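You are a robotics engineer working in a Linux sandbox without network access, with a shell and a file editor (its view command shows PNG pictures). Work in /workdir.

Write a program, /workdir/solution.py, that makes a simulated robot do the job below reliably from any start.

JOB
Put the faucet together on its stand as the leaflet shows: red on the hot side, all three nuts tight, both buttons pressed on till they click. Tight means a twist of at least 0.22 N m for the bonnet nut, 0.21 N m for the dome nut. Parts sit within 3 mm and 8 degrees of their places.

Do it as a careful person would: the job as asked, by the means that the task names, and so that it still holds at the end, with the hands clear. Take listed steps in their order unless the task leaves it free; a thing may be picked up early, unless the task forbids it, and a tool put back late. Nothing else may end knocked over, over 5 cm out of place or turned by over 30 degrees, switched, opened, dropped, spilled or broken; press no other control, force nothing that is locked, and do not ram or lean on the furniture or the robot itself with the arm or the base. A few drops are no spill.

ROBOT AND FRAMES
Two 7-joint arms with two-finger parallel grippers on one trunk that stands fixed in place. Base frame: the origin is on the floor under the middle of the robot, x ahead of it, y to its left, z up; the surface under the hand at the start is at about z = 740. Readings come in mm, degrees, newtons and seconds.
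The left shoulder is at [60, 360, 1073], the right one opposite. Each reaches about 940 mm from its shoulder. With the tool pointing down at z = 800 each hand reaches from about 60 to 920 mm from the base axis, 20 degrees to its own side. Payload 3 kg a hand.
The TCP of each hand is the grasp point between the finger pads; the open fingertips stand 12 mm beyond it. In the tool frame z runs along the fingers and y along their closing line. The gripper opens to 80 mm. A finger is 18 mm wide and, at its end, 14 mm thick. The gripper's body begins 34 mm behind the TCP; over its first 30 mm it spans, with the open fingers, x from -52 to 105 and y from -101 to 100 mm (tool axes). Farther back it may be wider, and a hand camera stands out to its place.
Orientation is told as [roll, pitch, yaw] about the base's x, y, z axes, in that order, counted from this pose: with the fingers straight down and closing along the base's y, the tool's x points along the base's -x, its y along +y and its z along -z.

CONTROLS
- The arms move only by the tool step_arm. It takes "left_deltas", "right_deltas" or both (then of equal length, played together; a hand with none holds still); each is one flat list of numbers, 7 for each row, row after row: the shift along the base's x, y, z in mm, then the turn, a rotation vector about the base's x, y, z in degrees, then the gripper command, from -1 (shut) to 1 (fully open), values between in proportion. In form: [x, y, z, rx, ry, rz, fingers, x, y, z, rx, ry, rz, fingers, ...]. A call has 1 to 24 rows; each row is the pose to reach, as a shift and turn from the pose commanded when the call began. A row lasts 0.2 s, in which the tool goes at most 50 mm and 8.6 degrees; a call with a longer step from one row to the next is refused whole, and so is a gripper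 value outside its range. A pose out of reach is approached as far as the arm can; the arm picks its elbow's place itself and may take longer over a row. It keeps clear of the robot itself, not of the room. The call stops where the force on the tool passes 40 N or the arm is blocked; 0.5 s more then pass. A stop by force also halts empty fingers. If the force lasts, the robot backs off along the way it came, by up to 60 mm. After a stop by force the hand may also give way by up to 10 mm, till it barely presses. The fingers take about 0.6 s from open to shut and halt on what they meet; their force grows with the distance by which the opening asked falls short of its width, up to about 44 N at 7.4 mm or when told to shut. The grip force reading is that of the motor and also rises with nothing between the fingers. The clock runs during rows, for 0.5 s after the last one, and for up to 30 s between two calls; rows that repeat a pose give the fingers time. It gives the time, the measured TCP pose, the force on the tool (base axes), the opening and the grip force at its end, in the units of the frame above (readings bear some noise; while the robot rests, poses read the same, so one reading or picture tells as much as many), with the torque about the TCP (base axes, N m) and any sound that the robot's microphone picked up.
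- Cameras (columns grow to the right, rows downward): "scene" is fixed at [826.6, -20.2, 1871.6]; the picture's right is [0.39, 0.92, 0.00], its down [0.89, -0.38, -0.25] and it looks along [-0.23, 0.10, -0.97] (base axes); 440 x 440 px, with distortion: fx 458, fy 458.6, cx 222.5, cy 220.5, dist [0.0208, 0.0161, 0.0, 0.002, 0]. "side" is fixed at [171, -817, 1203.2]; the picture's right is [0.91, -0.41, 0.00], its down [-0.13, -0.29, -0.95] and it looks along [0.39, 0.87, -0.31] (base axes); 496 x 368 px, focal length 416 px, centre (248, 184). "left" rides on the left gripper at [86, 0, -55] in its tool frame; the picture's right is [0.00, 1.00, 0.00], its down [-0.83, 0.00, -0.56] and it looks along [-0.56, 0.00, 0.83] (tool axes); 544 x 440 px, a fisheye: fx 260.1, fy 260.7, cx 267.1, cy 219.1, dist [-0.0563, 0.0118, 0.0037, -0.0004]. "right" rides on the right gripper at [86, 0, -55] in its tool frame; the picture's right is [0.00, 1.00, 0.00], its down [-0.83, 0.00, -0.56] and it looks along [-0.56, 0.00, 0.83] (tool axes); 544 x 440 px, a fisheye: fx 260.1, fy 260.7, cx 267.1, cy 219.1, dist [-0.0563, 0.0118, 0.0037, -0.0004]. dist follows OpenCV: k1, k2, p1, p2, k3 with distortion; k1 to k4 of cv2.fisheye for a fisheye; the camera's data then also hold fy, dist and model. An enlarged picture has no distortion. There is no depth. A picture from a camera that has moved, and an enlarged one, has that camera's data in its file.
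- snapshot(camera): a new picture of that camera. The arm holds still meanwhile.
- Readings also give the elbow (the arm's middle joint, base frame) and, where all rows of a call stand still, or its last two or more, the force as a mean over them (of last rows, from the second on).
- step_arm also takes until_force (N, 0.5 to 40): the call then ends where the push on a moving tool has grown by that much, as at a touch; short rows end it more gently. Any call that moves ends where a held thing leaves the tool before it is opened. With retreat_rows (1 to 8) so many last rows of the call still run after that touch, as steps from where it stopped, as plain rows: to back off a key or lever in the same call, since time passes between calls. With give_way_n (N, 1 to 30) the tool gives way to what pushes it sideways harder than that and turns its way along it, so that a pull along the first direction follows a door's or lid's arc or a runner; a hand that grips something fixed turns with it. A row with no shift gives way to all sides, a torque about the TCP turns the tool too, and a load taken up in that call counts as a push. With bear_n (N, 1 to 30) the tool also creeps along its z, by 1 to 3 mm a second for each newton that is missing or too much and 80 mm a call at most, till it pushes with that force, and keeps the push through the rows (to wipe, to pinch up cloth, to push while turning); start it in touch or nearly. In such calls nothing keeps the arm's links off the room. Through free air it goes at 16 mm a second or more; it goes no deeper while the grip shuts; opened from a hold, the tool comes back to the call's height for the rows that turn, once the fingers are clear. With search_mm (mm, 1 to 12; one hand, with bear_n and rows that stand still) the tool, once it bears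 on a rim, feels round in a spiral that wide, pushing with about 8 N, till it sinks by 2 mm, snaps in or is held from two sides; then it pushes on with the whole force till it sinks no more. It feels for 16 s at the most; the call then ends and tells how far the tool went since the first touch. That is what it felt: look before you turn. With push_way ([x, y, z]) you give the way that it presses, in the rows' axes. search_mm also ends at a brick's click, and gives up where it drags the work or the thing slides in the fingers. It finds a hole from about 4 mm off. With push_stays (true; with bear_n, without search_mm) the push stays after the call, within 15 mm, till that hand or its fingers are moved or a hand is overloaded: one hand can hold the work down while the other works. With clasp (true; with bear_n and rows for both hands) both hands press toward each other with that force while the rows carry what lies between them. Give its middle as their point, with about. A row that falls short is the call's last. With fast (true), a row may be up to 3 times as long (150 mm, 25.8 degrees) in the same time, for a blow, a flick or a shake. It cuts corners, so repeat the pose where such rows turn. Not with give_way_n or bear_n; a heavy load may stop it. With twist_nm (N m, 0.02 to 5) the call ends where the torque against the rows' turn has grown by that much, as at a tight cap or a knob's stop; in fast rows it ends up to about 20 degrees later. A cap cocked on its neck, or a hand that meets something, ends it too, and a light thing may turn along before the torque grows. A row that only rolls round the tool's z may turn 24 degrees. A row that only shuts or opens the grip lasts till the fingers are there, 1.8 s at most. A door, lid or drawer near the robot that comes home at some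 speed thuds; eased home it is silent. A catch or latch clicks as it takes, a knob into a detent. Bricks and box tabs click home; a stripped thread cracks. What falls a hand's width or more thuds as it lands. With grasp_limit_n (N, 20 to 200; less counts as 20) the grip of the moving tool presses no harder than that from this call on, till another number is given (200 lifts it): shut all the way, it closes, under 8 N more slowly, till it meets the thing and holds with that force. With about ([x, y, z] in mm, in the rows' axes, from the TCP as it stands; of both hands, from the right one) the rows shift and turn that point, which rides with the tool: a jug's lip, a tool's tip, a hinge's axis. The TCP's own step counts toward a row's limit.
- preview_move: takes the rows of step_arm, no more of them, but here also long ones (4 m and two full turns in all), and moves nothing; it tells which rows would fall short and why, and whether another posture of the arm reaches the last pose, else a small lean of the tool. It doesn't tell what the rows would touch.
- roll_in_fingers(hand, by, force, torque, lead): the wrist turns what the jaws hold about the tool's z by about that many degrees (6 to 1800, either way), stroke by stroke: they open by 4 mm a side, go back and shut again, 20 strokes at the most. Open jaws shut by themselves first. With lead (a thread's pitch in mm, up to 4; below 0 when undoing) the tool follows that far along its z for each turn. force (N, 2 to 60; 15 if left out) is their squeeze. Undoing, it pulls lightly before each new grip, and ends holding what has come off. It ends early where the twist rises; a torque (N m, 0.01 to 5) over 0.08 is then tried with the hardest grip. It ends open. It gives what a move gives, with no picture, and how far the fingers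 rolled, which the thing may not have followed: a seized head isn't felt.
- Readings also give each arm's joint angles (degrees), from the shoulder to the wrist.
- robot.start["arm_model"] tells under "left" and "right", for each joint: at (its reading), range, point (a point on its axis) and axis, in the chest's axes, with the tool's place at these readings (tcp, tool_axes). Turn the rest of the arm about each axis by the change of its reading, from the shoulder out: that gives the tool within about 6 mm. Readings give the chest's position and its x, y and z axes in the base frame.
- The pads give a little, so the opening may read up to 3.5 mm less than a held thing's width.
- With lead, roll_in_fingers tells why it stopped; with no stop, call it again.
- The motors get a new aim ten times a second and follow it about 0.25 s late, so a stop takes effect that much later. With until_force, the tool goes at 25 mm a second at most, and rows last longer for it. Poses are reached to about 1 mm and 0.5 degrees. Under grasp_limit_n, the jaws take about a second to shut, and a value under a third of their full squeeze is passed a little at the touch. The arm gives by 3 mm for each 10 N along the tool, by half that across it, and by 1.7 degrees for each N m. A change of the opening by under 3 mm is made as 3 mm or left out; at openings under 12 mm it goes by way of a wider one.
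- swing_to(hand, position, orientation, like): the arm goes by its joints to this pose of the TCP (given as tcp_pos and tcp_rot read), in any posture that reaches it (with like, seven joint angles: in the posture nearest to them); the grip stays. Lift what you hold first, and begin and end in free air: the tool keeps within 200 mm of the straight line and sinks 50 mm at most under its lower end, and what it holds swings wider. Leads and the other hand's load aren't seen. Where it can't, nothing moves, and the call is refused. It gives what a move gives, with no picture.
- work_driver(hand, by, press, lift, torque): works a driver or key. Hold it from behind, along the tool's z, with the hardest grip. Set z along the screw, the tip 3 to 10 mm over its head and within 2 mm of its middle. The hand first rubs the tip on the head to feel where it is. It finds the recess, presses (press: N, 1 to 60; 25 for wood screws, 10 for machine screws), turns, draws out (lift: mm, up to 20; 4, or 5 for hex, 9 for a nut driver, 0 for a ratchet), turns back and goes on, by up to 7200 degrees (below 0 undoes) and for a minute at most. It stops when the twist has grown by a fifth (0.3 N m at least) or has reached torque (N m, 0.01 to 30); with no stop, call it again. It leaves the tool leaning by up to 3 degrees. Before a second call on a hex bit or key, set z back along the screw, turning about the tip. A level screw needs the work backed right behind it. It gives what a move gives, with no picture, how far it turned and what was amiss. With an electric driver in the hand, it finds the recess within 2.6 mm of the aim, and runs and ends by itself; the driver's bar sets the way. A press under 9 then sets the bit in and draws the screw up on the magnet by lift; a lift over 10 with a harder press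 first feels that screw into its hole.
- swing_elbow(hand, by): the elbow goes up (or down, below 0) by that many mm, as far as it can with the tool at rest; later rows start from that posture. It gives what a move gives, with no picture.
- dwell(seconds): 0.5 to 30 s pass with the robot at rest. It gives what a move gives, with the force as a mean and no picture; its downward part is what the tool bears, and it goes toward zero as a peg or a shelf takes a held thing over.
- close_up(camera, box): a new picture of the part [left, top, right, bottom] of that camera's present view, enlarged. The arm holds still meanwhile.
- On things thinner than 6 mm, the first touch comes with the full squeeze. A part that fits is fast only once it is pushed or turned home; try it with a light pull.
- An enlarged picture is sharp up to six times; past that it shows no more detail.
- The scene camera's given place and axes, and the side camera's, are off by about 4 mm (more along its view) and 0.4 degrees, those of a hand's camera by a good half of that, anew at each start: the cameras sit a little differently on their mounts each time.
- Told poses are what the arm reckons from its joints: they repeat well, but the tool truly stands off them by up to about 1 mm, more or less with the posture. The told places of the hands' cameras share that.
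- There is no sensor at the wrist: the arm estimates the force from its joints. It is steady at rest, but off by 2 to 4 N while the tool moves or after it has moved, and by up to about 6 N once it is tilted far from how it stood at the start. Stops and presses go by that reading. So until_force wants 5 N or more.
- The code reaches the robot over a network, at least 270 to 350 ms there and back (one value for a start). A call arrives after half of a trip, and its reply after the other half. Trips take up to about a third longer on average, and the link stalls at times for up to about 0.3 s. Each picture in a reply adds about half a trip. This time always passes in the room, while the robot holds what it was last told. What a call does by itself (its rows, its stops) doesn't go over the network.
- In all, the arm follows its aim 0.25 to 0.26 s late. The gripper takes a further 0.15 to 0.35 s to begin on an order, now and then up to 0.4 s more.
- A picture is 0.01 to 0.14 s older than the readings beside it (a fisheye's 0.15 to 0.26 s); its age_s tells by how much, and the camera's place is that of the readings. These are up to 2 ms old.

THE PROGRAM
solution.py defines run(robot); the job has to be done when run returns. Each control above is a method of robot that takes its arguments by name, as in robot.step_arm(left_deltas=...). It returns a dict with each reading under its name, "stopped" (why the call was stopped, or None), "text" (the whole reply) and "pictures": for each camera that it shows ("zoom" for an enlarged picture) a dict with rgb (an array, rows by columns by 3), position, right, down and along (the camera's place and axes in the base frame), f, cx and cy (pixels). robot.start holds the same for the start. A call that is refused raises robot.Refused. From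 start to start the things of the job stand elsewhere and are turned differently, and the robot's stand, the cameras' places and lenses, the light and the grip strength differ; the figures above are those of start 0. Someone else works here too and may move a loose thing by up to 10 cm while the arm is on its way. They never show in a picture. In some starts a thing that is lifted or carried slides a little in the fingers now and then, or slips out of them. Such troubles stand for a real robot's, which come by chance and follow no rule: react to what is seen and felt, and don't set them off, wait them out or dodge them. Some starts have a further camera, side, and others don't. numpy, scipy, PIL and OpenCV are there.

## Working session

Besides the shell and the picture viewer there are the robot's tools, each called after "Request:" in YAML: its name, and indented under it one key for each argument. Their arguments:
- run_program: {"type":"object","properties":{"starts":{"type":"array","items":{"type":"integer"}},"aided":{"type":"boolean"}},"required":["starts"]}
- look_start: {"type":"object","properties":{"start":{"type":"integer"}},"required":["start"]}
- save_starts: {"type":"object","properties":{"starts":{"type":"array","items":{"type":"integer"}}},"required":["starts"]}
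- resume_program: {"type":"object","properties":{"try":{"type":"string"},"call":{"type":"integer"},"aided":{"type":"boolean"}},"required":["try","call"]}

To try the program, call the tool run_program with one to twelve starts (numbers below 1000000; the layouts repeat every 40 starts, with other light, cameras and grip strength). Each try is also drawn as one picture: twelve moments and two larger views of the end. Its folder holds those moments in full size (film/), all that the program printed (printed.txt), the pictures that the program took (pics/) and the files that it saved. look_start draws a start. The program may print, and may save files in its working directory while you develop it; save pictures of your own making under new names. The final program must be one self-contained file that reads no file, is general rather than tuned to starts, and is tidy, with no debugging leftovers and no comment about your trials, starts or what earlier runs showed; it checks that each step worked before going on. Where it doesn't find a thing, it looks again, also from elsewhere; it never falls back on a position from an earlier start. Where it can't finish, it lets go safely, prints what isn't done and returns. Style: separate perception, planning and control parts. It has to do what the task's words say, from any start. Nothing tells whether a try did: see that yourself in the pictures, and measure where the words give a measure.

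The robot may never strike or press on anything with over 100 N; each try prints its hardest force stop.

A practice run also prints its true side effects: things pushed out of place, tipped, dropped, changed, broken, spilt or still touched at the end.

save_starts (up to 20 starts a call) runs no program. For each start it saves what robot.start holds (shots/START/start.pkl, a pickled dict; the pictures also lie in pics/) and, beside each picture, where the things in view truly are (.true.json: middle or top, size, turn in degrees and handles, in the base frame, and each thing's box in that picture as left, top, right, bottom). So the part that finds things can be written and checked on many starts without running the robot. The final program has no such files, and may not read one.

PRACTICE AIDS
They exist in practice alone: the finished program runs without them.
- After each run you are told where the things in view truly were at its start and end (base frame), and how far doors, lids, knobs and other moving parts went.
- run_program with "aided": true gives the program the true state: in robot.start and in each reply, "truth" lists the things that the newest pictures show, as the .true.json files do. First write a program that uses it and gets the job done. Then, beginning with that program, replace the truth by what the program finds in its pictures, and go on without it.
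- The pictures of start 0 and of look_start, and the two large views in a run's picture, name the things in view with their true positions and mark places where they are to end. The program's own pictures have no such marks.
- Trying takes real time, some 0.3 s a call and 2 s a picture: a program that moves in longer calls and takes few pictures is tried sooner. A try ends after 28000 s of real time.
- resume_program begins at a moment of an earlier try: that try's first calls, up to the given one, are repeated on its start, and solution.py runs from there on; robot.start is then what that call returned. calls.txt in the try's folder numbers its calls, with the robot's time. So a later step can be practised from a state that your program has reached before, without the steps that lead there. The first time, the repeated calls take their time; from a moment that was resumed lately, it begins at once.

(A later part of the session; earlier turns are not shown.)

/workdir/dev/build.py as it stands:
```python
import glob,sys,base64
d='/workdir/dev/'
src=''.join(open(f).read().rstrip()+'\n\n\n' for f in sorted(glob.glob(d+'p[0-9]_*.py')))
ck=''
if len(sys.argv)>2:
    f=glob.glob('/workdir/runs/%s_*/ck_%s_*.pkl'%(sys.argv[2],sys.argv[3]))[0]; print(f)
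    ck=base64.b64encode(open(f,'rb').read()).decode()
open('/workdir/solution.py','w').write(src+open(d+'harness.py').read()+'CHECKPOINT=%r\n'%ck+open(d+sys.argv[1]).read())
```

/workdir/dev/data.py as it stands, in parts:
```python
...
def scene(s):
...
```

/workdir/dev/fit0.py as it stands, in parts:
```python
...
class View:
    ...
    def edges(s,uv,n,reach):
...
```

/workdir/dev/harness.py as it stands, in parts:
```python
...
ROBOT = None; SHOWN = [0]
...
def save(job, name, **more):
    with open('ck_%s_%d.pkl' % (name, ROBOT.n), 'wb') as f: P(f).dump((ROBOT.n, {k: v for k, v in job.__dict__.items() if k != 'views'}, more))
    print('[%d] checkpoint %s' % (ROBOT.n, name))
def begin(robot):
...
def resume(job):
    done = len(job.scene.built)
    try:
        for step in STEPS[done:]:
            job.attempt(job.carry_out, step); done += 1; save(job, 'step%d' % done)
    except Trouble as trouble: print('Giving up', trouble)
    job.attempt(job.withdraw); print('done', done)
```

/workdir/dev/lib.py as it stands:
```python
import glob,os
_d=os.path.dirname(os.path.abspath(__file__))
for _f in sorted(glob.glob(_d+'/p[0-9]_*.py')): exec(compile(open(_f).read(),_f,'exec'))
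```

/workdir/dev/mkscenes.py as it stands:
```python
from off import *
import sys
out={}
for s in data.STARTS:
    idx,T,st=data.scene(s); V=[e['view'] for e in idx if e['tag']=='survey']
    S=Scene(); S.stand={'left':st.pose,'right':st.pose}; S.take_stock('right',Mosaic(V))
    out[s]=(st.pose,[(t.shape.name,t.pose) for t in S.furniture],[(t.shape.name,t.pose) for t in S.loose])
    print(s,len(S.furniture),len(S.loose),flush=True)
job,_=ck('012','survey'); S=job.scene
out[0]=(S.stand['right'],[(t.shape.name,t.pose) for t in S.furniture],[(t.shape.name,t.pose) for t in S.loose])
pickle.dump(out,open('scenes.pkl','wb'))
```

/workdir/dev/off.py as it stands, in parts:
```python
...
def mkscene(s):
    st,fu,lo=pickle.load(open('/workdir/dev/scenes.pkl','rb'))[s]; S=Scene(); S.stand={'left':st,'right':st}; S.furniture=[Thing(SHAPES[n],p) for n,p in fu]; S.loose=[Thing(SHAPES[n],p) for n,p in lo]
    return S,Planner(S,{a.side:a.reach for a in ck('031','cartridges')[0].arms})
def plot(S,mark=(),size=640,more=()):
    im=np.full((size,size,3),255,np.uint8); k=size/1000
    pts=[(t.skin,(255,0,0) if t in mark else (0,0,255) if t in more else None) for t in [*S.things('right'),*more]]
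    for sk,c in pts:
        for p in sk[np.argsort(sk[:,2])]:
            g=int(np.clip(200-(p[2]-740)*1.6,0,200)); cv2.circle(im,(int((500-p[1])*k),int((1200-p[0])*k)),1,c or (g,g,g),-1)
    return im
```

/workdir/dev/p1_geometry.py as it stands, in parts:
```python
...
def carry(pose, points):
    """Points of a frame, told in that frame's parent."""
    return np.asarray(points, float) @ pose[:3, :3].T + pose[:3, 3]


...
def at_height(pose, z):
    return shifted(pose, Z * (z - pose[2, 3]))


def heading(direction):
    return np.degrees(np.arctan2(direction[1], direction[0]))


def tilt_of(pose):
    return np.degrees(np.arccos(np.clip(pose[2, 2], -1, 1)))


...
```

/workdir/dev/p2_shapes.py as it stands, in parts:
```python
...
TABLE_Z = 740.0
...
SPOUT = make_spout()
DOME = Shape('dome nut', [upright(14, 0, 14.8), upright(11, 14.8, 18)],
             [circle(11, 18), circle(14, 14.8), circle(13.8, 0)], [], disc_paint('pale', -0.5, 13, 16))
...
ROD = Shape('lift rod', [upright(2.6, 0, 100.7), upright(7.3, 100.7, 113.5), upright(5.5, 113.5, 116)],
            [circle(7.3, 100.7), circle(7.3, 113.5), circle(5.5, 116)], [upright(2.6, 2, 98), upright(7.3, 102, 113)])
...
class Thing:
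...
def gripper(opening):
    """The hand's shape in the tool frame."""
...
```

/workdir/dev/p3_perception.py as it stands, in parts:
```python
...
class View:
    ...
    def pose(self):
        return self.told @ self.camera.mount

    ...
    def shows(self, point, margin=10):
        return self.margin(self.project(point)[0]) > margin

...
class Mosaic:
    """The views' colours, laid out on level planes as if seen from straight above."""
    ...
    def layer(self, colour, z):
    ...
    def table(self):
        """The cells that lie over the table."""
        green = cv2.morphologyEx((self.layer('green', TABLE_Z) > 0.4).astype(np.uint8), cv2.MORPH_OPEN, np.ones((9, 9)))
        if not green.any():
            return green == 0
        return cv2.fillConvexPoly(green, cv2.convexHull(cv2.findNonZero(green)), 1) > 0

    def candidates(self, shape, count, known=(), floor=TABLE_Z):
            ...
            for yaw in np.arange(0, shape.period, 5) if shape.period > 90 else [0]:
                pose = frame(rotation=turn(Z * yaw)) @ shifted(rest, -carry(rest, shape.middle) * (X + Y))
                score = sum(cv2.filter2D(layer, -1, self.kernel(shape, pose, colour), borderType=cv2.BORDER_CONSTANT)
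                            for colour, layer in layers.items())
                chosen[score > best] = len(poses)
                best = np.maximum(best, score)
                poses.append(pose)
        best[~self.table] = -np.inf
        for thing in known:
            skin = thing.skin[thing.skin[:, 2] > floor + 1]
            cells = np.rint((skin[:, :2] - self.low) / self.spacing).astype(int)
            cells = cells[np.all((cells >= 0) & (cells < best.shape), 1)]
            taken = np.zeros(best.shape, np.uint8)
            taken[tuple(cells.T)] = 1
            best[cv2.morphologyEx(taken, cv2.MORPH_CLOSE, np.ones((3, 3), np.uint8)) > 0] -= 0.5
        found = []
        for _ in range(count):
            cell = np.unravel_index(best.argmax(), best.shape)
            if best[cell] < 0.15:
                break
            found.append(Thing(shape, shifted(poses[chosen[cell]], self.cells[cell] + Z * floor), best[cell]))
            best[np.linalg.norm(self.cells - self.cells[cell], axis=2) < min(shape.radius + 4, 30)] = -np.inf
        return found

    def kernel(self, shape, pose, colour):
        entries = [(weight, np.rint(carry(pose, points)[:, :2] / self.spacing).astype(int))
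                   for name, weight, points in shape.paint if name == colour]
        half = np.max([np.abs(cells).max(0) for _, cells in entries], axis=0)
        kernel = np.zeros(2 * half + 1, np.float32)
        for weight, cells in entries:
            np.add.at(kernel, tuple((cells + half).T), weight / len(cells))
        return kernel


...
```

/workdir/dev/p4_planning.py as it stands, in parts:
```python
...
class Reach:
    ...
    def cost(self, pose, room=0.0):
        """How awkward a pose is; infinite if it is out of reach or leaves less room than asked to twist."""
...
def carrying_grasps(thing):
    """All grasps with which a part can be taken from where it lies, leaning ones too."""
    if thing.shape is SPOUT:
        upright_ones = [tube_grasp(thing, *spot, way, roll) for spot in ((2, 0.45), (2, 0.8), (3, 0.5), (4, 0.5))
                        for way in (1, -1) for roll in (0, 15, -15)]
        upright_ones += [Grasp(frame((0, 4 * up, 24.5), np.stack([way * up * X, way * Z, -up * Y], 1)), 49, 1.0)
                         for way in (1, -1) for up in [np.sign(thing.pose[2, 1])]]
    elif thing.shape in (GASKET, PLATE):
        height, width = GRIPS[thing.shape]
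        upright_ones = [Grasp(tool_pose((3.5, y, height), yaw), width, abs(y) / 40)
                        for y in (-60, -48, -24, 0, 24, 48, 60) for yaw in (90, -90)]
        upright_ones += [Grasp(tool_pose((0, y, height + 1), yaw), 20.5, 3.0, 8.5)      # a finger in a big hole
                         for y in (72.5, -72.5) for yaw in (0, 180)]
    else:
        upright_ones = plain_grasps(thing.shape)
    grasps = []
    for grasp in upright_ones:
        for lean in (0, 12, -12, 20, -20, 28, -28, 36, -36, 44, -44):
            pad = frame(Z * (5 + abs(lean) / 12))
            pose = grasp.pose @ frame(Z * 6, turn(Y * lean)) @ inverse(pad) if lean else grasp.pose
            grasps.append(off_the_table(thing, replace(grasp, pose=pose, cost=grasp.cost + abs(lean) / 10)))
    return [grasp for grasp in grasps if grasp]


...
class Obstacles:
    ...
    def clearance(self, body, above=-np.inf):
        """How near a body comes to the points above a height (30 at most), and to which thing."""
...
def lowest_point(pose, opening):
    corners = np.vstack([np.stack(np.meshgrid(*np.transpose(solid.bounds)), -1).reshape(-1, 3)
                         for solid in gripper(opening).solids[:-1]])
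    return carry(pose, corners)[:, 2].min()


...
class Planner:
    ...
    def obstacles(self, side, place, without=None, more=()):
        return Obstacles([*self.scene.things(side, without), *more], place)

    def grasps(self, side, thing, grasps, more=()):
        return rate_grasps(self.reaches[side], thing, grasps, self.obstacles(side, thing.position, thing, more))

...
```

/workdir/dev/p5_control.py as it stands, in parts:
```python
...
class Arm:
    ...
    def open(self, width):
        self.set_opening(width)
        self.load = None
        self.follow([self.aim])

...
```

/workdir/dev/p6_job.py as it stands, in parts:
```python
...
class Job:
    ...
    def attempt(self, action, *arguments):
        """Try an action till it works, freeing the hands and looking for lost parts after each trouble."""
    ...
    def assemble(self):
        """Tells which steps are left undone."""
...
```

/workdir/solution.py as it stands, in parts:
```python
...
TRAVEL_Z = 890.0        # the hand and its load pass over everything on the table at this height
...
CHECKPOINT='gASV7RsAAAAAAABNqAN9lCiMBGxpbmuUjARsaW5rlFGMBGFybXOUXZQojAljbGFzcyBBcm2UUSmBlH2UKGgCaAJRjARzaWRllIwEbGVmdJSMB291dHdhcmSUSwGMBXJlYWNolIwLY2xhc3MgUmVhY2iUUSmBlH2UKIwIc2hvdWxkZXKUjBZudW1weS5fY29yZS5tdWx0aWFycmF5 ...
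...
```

```bash
cd /workdir/dev; cat off.py data.py; cat > t20.py <<'E'
from off import *
from PIL import Image
ims=[]
for s in (11,4):
    idx,T,st=data.scene(s); V=[e['view'] for e in idx if e['tag']=='survey']
    M=Mosaic(V); g=M.layer('green',TABLE_Z); d=M.layer('dark',TABLE_Z)
    im=np.stack([d,g,M.table*0.5],-1); ims.append((im*255).clip(0,255).astype(np.uint8))
Image.fromarray(np.vstack(ims)).save('/tmp/m1.png')
E
python t20.py
```

```text
from viz import *
import lib,pickle,glob,data
np.set_printoptions(precision=2,suppress=True,linewidth=200)
SHAPES={s.name:s for s in [STAND,ROD,HOLDER,RACK,LEAFLET,*LOOSE_PARTS]}
class U(pickle.Unpickler):
    def persistent_load(s,k): return None if k=='link' else getattr(lib,k[6:]) if k.startswith('class ') else SHAPES[k]
def ck(run,name):
    n,d,more=U(open(glob.glob('/workdir/runs/%s*/ck_%s_*.pkl'%(run,name))[0],'rb')).load()
    job=Job.__new__(Job); job.__dict__.update(d); job.planner=Planner(job.scene,{a.side:a.reach for a in job.arms}); return job,more
lib.log=lambda *a,**k: print(*a)
def mkscene(s):
    st,fu,lo=pickle.load(open('/workdir/dev/scenes.pkl','rb'))[s]; S=Scene(); S.stand={'left':st,'right':st}; S.furniture=[Thing(SHAPES[n],p) for n,p in fu]; S.loose=[Thing(SHAPES[n],p) for n,p in lo]
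    return S,Planner(S,{a.side:a.reach for a in ck('031','cartridges')[0].arms})
def plot(S,mark=(),size=640,more=()):
    im=np.full((size,size,3),255,np.uint8); k=size/1000
    pts=[(t.skin,(255,0,0) if t in mark else (0,0,255) if t in more else None) for t in [*S.things('right'),*more]]
    for sk,c in pts:
        for p in sk[np.argsort(sk[:,2])]:
            g=int(np.clip(200-(p[2]-740)*1.6,0,200)); cv2.circle(im,(int((500-p[1])*k),int((1200-p[0])*k)),1,c or (g,g,g),-1)
    return im
import json,glob,numpy as np
from PIL import Image
def pic(path):
    p=json.load(open(path[:-4]+'.json'))
    for k in ('position','right','down','along'): p[k]=np.array(p[k])
    p['rgb']=np.array(Image.open(path).convert('RGB')); return p
def load(start,run='010'):
    d=f'/workdir/runs/{run}_start{start}'; idx=json.load(open(d+'/index.json')); fs=sorted(glob.glob(d+'/pics/*_zoom.png'))
    assert len(fs)==len(idx),(len(fs),len(idx))
    for e,f in zip(idx,fs): e['pic']=pic(f)
    return idx
STARTS=[4,5,9,11,14,16,17,18,19]
def scene(s):
    import pickle, lib
    cal=pickle.load(open('/workdir/dev/cal.pkl','rb'))[s]
    idx=load(s); cams={h:lib.Camera() for h in('left','right')}
    for h in cams: cams[h].mount=cal['mount'][h]; cams[h].table_colour=cal['table'][h]
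    T={}
    for e in idx:
        e['view']=lib.View(e['pic'],cams[e['hand']],lib.Thing(lib.gripper(80),lib.frame(e['tcp'],np.array(e['R']))))
        for t in e['truth']: T[(t['name'],tuple(t['centre']))]=t
    return idx,list(T.values()),lib.Thing(lib.STAND,cal['stand'])
def truth_of(e,T):
    return min((t for t in T if t['name']==e['tag']),key=lambda t:np.hypot(t['centre'][0]-e['tcp'][0],t['centre'][1]-e['tcp'][1]))
```

View /tmp/m1.png

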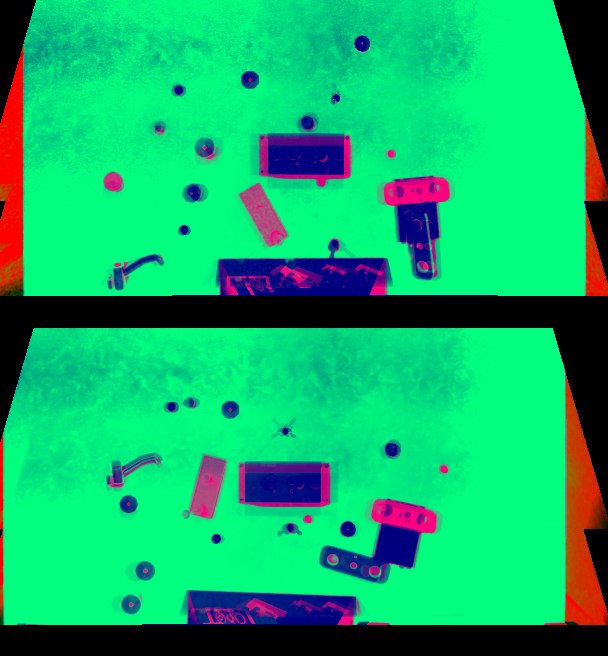

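```bash
cd /workdir/dev; python - <<'E'
s=open('p3_perception.py').read()
s=s.replace('''        """The cells that lie over the table."""''','''        """The cells that lie well inside the table's edges."""''')
s=s.replace('''        return cv2.fillConvexPoly(green, cv2.convexHull(cv2.findNonZero(green)), 1) > 0''','''        return cv2.erode(cv2.fillConvexPoly(green, cv2.convexHull(cv2.findNonZero(green)), 1), np.ones((21, 21))) > 0''')
open('p3_perception.py','w').write(s)
E
time python mkscenes.py; (python t16.py 0 4 5 9 11 > /tmp/a.txt & python t16.py 14 16 17 18 19 > /tmp/b.txt; wait); cat /tmp/a.txt /tmp/b.txt
```

```text
4 3 17
5 3 17
9 3 17
11 3 17
14 3 17
16 3 17
17 3 17
18 3 17
19 3 17
0 [624.  50.] 47s shift(bonnet nut l c4.8 y-5 l20 ->[390. 140.]); shift(red button l c3.6 y-30 l0 ->[490. -60.]); shift(dome nut l c1.7 y-15 l0 ->[390. 120.]); shift(spout l c3.5 y-124 l8 ->[ 383. -208.])
4 [626. -50.] 19s shift(deck plate l c8.4 y-15 l16 ->[391.  77.]); hard(valve seat r c11.1 y165 l0); shift(trim sleeve r c6.8 y-0 l28 ->[390.   0.])
5 [625.   0.] 21s shift(red cartridge l c6.5 y-15 l28 ->[390.  60.]); shift(spout r c1.6 y81 l2 ->[ 439. -200.]); shift(red button r c5.4 y-0 l28 ->[390.  60.])
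9 [ 626. -100.] 21s shift(gasket l c2.9 y-88 l0 ->[388. 318.]); shift(deck plate l c4.5 y4 l5 ->[387. 319.]); shift(valve seat r c9.3 y0 l20 ->[390.  40.]); shift(red cartridge r c4.7 y45 l28 ->[390.  40.])
11 [625.  -0.] 26s shift(gasket l c3.2 y-85 l0 ->[427. 299.]); shift(deck plate l c5.9 y-85 l16 ->[429. 303.]); shift(valve seat l c4.9 y180 l12 ->[390.   0.]); shift(red cartridge l c5.4 y-30 l28 ->[390.  -0.]); hard(bonnet nut r c8.1 y-2 l0); shift(spout r c6.8 y121 l14 ->[439.  60.])
14 [625.  99.] 21s shift(deck plate l c3.0 y14 l20 ->[ 387. -220.]); shift(valve seat l c4.9 y-15 l20 ->[490. -20.]); shift(spout r c5.0 y-10 l10 ->[439. 160.])
16 [677.  49.] 24s shift(deck plate l c12.6 y-5 l28 ->[ 389. -137.]); shift(valve seat l c5.1 y180 l20 ->[390.   0.]); shift(trim sleeve l c10.3 y165 l44 ->[390.   0.]); hard(spout l c12.2 y-151 l3); shift(blue button r c5.8 y30 l28 ->[390.   0.])
17 [625.  98.] 21s shift(deck plate l c4.4 y5 l5 ->[387. -40.]); shift(trim sleeve l c1.4 y-75 l0 ->[390.   0.]); shift(handle l c5.4 y-35 l28 ->[ 390. -120.]); FAIL the spout; shift(red button r c6.6 y15 l28 ->[390.   0.])
18 [626.  -0.] 21s shift(deck plate r c7.8 y70 l20 ->[392. 398.]); shift(bonnet nut l c3.9 y-37 l20 ->[390.  -0.]); shift(spout r c6.7 y29 l14 ->[439.  60.]); shift(trim sleeve r c1.9 y45 l0 ->[390.   0.]); FAIL the dome nut
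19 [623. 100.] 16s hard(bonnet nut l c8.4 y-48 l0); shift(spout l c4.2 y-153 l15 ->[439.  20.]); shift(trim sleeve r c6.1 y15 l28 ->[390.   0.])
real	3m35.443s
user	3m33.458s
sys	0m1.069s
```

```bash
cd /workdir/dev; cat > t21.py <<'E'
from off import *
from PIL import Image
ims=[]
for s,sh in ((17,SPOUT),(18,DOME)):
    S,P=mkscene(s); t=[x for x in S.loose if x.shape is sh][0]
    print(s,t.position,heading(t.pose[:,0]),tilt_of(t.pose))
    for side in P.reaches:
        g,b=P.grasps(side,t,carrying_grasps(t)); print(side,len(g),[(round(x.cost,1)) for x in g],set(x.shape.name for x in b))
    ims.append(plot(S,[t]))
Image.fromarray(np.hstack(ims)).save('/tmp/m1.png')
E
python t21.py
```

```text
17 [912.44 264.17 754.95] 85.2244284254326 93.27557152060238
left 0 [] set()
right 0 [] set()
18 [ 901.9  -234.56  740.  ] -4.6033363713986876e-11 2.2588727439225506e-06
left 0 [] set()
right 0 [] {'trim sleeve', 'lift rod'}
```

View /tmp/m1.png

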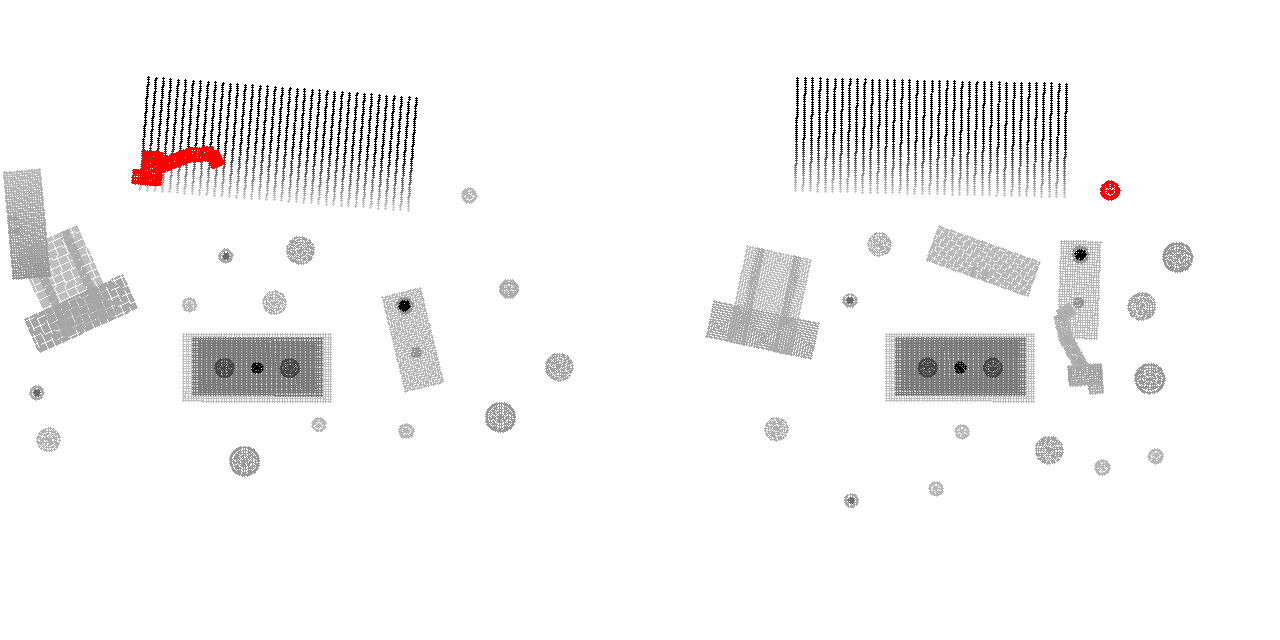

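```bash
cd /workdir/dev; cat > t22.py <<'E'
from off import *
from PIL import Image
ims=[]
for s,n in ((17,'spout'),(18,'dome')):
    idx,T,st=data.scene(s)
    print([ (t['name'],t['centre'],t['yaw'],t['tilt'],t['foot_top_z']) for t in T if n in t['name'] or 'leaflet' in t['name'] or 'rod' in t['name']])
    V=[e['view'] for e in idx if e['tag']=='survey']
    p=np.array([912,264,755.]) if s==17 else np.array([902,-234,750.])
    v=sorted([v for v in V if v.shows(p)],key=lambda v:np.linalg.norm(v.eye-p))[0]
    ims.append(cv2.resize(v.rgb.astype(np.uint8),(600,600)))
Image.fromarray(np.hstack(ims)).save('/tmp/m1.png')
E
python t22.py
```

```text
[('faucet spout', [398.0, -67.0, 753.0], -163.0, 90, [734.0, 771.0]), ('lift rod', [721.0, -131.0, 810.0], -77.0, 2, [752.0, 868.0])]
[('lift rod', [800.0, -188.0, 810.0], -92.0, 2, [752.0, 868.0])]
```

View /tmp/m1.png

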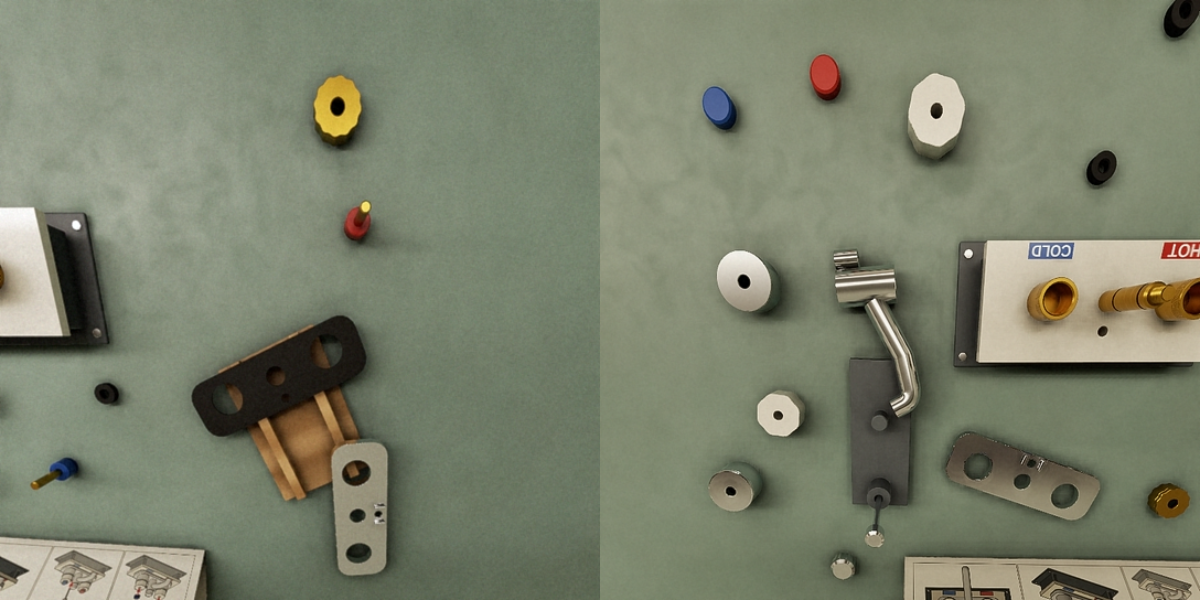

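```bash
cd /workdir/dev; python - <<'E'
s=open('p3_perception.py').read()
old=s[s.index("        for thing in known:\n            skin = thing.skin[thing.skin[:, 2] > floor + 1]"):s.index("        found = []\n        for _ in range(count):")]
new='''        best -= 0.5 * self.footprints(known, floor)
'''
s=s.replace(old,new)
s=s.replace('''    def kernel(self, shape, pose, colour):''','''    def footprints(self, things, floor):
        """The cells over which one of the things stands higher than a floor."""
        taken = np.zeros(self.cells.shape[:2], np.uint8)
        for thing in things:
            for solid in thing.shape.solids:
                skin = carry(thing.pose, solid.skin(thing.shape.spacing))
                cells = np.rint((skin[skin[:, 2] > floor + 1, :2] - self.low) / self.spacing).astype(np.int32)
                if len(cells):
                    cv2.fillConvexPoly(taken, cv2.convexHull(cells[:, ::-1].copy()), 1)
        return taken

    def kernel(self, shape, pose, colour):''')
open('p3_perception.py','w').write(s)
E
cat > t23.py <<'E'
from off import *
S,P=mkscene(18); t=[x for x in S.loose if x.shape is DOME][0]
S.loose=[x for x in S.loose if x.shape in (DOME,ROD)]
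side='right'; R=P.reaches[side]; O=P.obstacles(side,t.position,t)
for g in carrying_grasps(t):
    tool=t.pose@g.pose
    c=max(R.cost(tool),R.cost(at_height(tool,TRAVEL_Z+30)))
    if c<np.inf:
        cl,b=O.clearance(Thing(gripper(g.opening),tool)); print(round(heading(-tool[:3,0])),round(180-tilt_of(tool)),round(tool[2,0],2),round(c,1),round(cl,1),b and b.shape.name,round(lowest_point(tool,g.opening)))
E
python t23.py; cat t10.py
```

```text
0 28 -0.47 3.5 -4.8 lift rod 741
0 36 -0.59 2.9 -14.1 lift rod 730
0 44 -0.69 2.5 -15.9 lift rod 714
15 28 -0.47 3.4 -2.5 lift rod 741
15 36 -0.59 2.7 -11.5 lift rod 730
15 44 -0.69 2.3 -19.4 lift rod 714
30 28 -0.47 3.6 -17.1 lift rod 741
30 36 -0.59 2.8 -19.2 lift rod 730
30 44 -0.69 2.4 -19.2 lift rod 714
45 28 -0.47 4.0 -6.0 lift rod 741
45 36 -0.59 3.4 -6.0 lift rod 730
45 44 -0.69 3.0 -6.7 rod holder 714
60 44 -0.69 4.2 7.1 lift rod 714
150 28 0.47 4.6 -18.2 lift rod 741
150 36 0.59 3.9 -36.1 lift rod 741
150 44 0.69 3.4 -43.8 lift rod 741
165 28 0.47 4.0 -16.2 lift rod 741
165 36 0.59 3.3 -34.0 lift rod 741
165 44 0.69 2.8 -41.1 lift rod 741
-180 28 0.47 4.5 -4.8 lift rod 741
-180 36 0.59 3.6 -14.1 lift rod 741
-180 44 0.69 3.0 -15.9 lift rod 741
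-165 28 0.47 5.7 -2.5 lift rod 741
-165 36 0.59 5.1 -11.5 lift rod 741
-30 28 -0.47 4.6 -18.2 lift rod 741
-30 36 -0.59 4.0 -36.1 lift rod 730
-30 44 -0.69 3.6 -43.8 lift rod 714
-15 28 -0.47 3.9 -16.2 lift rod 741
-15 36 -0.59 3.3 -34.0 lift rod 730
-15 44 -0.69 2.9 -41.1 lift rod 714
from viz import *
import data,sys,time
np.set_printoptions(precision=1,suppress=True,linewidth=200)
NM={'deck gasket':'gasket','faucet spout':'spout','faucet handle':'handle','red index button':'red button','blue index button':'blue button'}
for s in map(int,sys.argv[1:]):
    idx,T,st=data.scene(s); V=[e['view'] for e in idx if e['tag']=='survey']; t0=time.time()
    M=Mosaic(V); known=[st]
    known+=recognise({LEAFLET:1},M,known,0.1)
    known+=recognise({GASKET:1},M,known,floor=758)
    known+=recognise({RACK:1,HOLDER:1},M,known,0.2)
    known+=recognise({k:v for k,v in LOOSE_PARTS.items() if k is not GASKET},M,known,0.15)
    out=[]
    for th in known[1:]:
        c=[t for t in T if NM.get(t['name'],t['name'])==th.shape.name]
        if c:
            t=min(c,key=lambda t:np.linalg.norm(th.middle-t['centre'])); d=np.linalg.norm((th.middle-t["centre"])[:2])
            ex=''
            if th.shape in(GASKET,PLATE): ex=' yaw%.0f tilt%.0f/%d'%(wrap(heading(th.pose[:,0])-90-t['yaw']),tilt_of(th.pose),t['tilt'])
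            (d>7 or th.score<.45) and out.append("%s %.2f d%.0f%s"%(th.shape.name,th.score,d,ex))
        else: out.append('%s %.2f %s %.0f'%(th.shape.name,th.score,th.position[:2].round(),heading(th.pose[:,0])))
    print(s,len(known),'t%.0f'%(time.time()-t0),'; '.join(out))
    sheet([overlay(v,known,size=500) for v in V],4,f'/tmp/s{s}.png')
```

```bash
cd /workdir/dev; python - <<'E'
s=open('p4_planning.py').read()
s=s.replace("for lean in (0, 12, -12, 20, -20, 28, -28, 36, -36, 44, -44):","for lean in (0, *[way * angle for angle in (12, 16, 20, 24, 28, 36, 44) for way in (1, -1)]):")
open('p4_planning.py','w').write(s)
E
cat > xfull.py <<'E'
def run(robot):
    job, m = begin(robot)
    if CHECKPOINT: return resume(job)
    undone = job.assemble()
    job.attempt(job.withdraw)
    print('UNDONE', [s.title for s in undone], 'clock', ROBOT.last['clock'])
E
python build.py xfull.py; (python mkscenes.py > /tmp/mk.txt; python t16.py 17 18 >> /tmp/mk.txt) > /dev/null 2>&1 &
```

```text
(no output)
```

Request:
run_program:
  starts: [1]
  aided: true

```text
start 1: the program ran to its end; ended at 1889 s after 1070 calls; force stops 0; side effects: none; picture: runs/038_start1/film.png
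truly, at the start (base frame, mm): deck gasket middle [669.0, 253.0, 759.0], turned -123.0 degrees; deck plate middle [762.0, 22.0, 750.0], turned -167.0 degrees; valve seat middle [777.0, -58.0, 745.0], turned -119.0 degrees; red cartridge middle [480.0, 288.0, 770.0], turned -70.0 degrees; trim sleeve middle [604.0, -243.0, 755.0], turned 99.0 degrees; faucet handle middle [613.0, -321.0, 752.0], turned 115.0 degrees; valve seat middle [432.0, 15.0, 745.0], turned 126.0 degrees; blue cartridge middle [714.0, -54.0, 770.0], turned 140.0 degrees; trim sleeve middle [364.0, -139.0, 755.0], turned 169.0 degrees; faucet handle middle [553.0, -513.0, 752.0], turned -8.0 degrees; faucet spout middle [702.0, -430.0, 753.0], turned 174.0 degrees; lift rod middle [798.0, -267.0, 810.0], turned -62.0 degrees; bonnet nut middle [700.0, 109.0, 748.0], turned -88.0 degrees; red index button middle [904.0, -385.0, 745.0], turned 125.0 degrees; bonnet nut middle [789.0, 110.0, 748.0], turned -171.0 degrees; blue index button middle [536.0, -447.0, 745.0], turned -108.0 degrees
truly, at the end (base frame, mm): deck gasket middle [628.0, -50.0, 791.0], turned -90.0 degrees; deck plate middle [629.0, -50.0, 800.0], turned -90.0 degrees; valve seat middle [625.0, -102.0, 799.0], turned -145.0 degrees; red cartridge middle [625.0, 1.0, 833.0], turned -102.0 degrees; trim sleeve middle [625.0, -101.0, 818.0], turned 125.0 degrees; faucet handle middle [625.0, -101.0, 845.0], turned 120.0 degrees; valve seat middle [625.0, 0.0, 799.0], turned 131.0 degrees; blue cartridge middle [625.0, -101.0, 833.0], turned 169.0 degrees; trim sleeve middle [626.0, 2.0, 818.0], turned 159.0 degrees; faucet handle middle [625.0, 1.0, 845.0], turned 59.0 degrees; faucet spout middle [582.0, -50.0, 839.0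], turned -91.0 degrees; lift rod middle [646.0, -51.0, 836.0], turned -121.0 degrees; bonnet nut middle [625.0, 1.0, 820.0], turned -108.0 degrees; red index button middle [625.0, 1.0, 864.0], turned -172.0 degrees; bonnet nut middle [625.0, -101.0, 819.0], turned 156.0 degrees; blue index button middle [625.0, -101.0, 864.0], turned -82.0 degrees
nd red button@[390.5   0.6 799.6] y60.3 t0.1 s0.88 shift [0.05 0.11 1.56] free 0.90 err [1.4 0.5 0.1] tilt 0
[957]     drive [0.44 0.77 2.92] [-1.1  2.7  5.1]
[960] pick red button@[390.   0. 740.] y60.0 t0.0 s0.00 left yaw -90 lean 0 cost 3.28
[970]   gripped 20.70 42.0
[971]   in hand red button@[389.6   0.3 740.6] y60.0 t0.0 s0.91 shift [0.04 0.3  0.25] free 0.92 err [-0.5  0.2  0.1] tilt 0
[974]   in hand red button@[624.2   0.6 873.9] y60.0 t0.0 s0.88 shift [-0.03 -0.38 -0.83] free 0.88 err [-0.8  0.5  1.4] tilt 0
[975]   aligned 0 [-0.27 -0.08  0.4 ] [ 0.    0.   -0.13]
[978]     drive [0.63 0.32 1.5 ] [-0.4  3.7  0.1]
[978]   sank to 70.50 [0. 0. 0.]
[984]     drive [ 0.33 -0.18  0.3 ] [-3.4  8.4 28.9]
[985]   released at 66.60 clicks 1
[995]     drive [ 1.29 -0.82  4.3 ] [-2.6 -0.2  5.3]
[996]   pressed the button on the hot side right 0.30 clicks 1 err [ 0.3 -1.2 -0.5] tilt 0
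[996] checkpoint step15
[996] pick blue button@[ 535.3 -448.4  740. ] y0.0 t0.0 s0.60 right yaw 30 lean 0 cost 3.19
[1005]   gripped 21.00 42.0
[1006]   in hand blue button@[ 536.8 -449.4  741. ] y0.0 t0.0 s0.92 shift [-0.09 -0.66  0.11] free 0.93 err [-0.3 -1.4  0.5] tilt 0
[1009]   in hand blue button@[ 625.5 -102.3  873.3] y30.0 t0.1 s0.89 shift [-0.1   0.55 -0.26] free 0.90 err [ 0.4 -1.4  0.8] tilt 0
[1012]   aligned 2 [ 0.1  -0.23  0.32] [ 0.37 -0.25  0.11]
[1015]     drive [0.2  0.77 1.32] [-4.   0.6  8.1]
[1016]   sank to 70.52 [0. 0. 0.]
[1022]     drive [ 0.1   1.27 -0.68] [-8.2 -0.3 30.1]
[1023]   released at 65.82 clicks 2
[1031]     drive [ 1.89 -0.32  4.1 ] [-0.7 -0.6  3.4]
[1033]   pressed the button on the cold side right 0.10 clicks 2 err [ 0.1 -1.2 -0.5] tilt 0
[1033] checkpoint step16
[1033] pick lift rod@[ 799.2 -267.7  752. ] y28.0 t0.0 s0.00 right yaw 58 lean 0 cost 2.60
[1042]   gripped 14.00 41.4
[1043]   in hand lift rod@[ 803.6 -266.8  752.3] y28.0 t2.3 s0.45 shift [-0.01 -1.79 -0.25] free 0.62 err [2.3 0.3 0.2] tilt 1
[1046]   in hand lift rod@[646.5 -52.  832.2] y-29.5 t0.3 s0.73 shift [ 0.01 -0.39  0.01] free 0.76 ERR [ 2.7 -0.9 -1.8] tilt 1
[1048]   aligned 1 [-0.18  0.22 -0.08] [ 0.03 -0.02  0.11]
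[1053]     drive [-0.28  0.22 -0.38] [-2.6 -1.7  0.1]
[1053]   sank to -11.38 [0. 0. 0.]
[1060]     drive [0.32 0.12 0.82] [-4.1 -1.3 10.7]
[1061]   released at -13.18 clicks 2
[1067]     drive [1.19 0.42 4.2 ] [-3.9 -0.7  0.2]
[1067]   pressed the lift rod right 0.20 clicks 2 err [ 1.2 -1.2 -0. ] tilt 2
[1067] checkpoint step17
UNDONE [] clock 1888.6
```

```bash
cat /tmp/mk.txt
```

```text
4 3 17
5 3 17
9 3 17
11 3 17
14 3 17
16 3 17
17 3 17
18 3 17
19 3 17
17 [625.  98.] 20s shift(deck plate l c4.2 y5 l5 ->[388. 278.]); shift(trim sleeve l c1.4 y-75 l0 ->[390.  60.]); shift(handle l c5.1 y-35 l28 ->[390. 180.]); hard(spout r c8.1 y-156 l3); shift(red button r c6.6 y15 l28 ->[390.   0.])
18 [626.  -0.] 20s shift(deck plate r c7.8 y70 l20 ->[392. 398.]); shift(bonnet nut l c3.9 y-37 l20 ->[390.  -0.]); shift(spout r c6.7 y29 l14 ->[439.  60.]); shift(dome nut r c11.4 y15 l24 ->[390.   0.])
```

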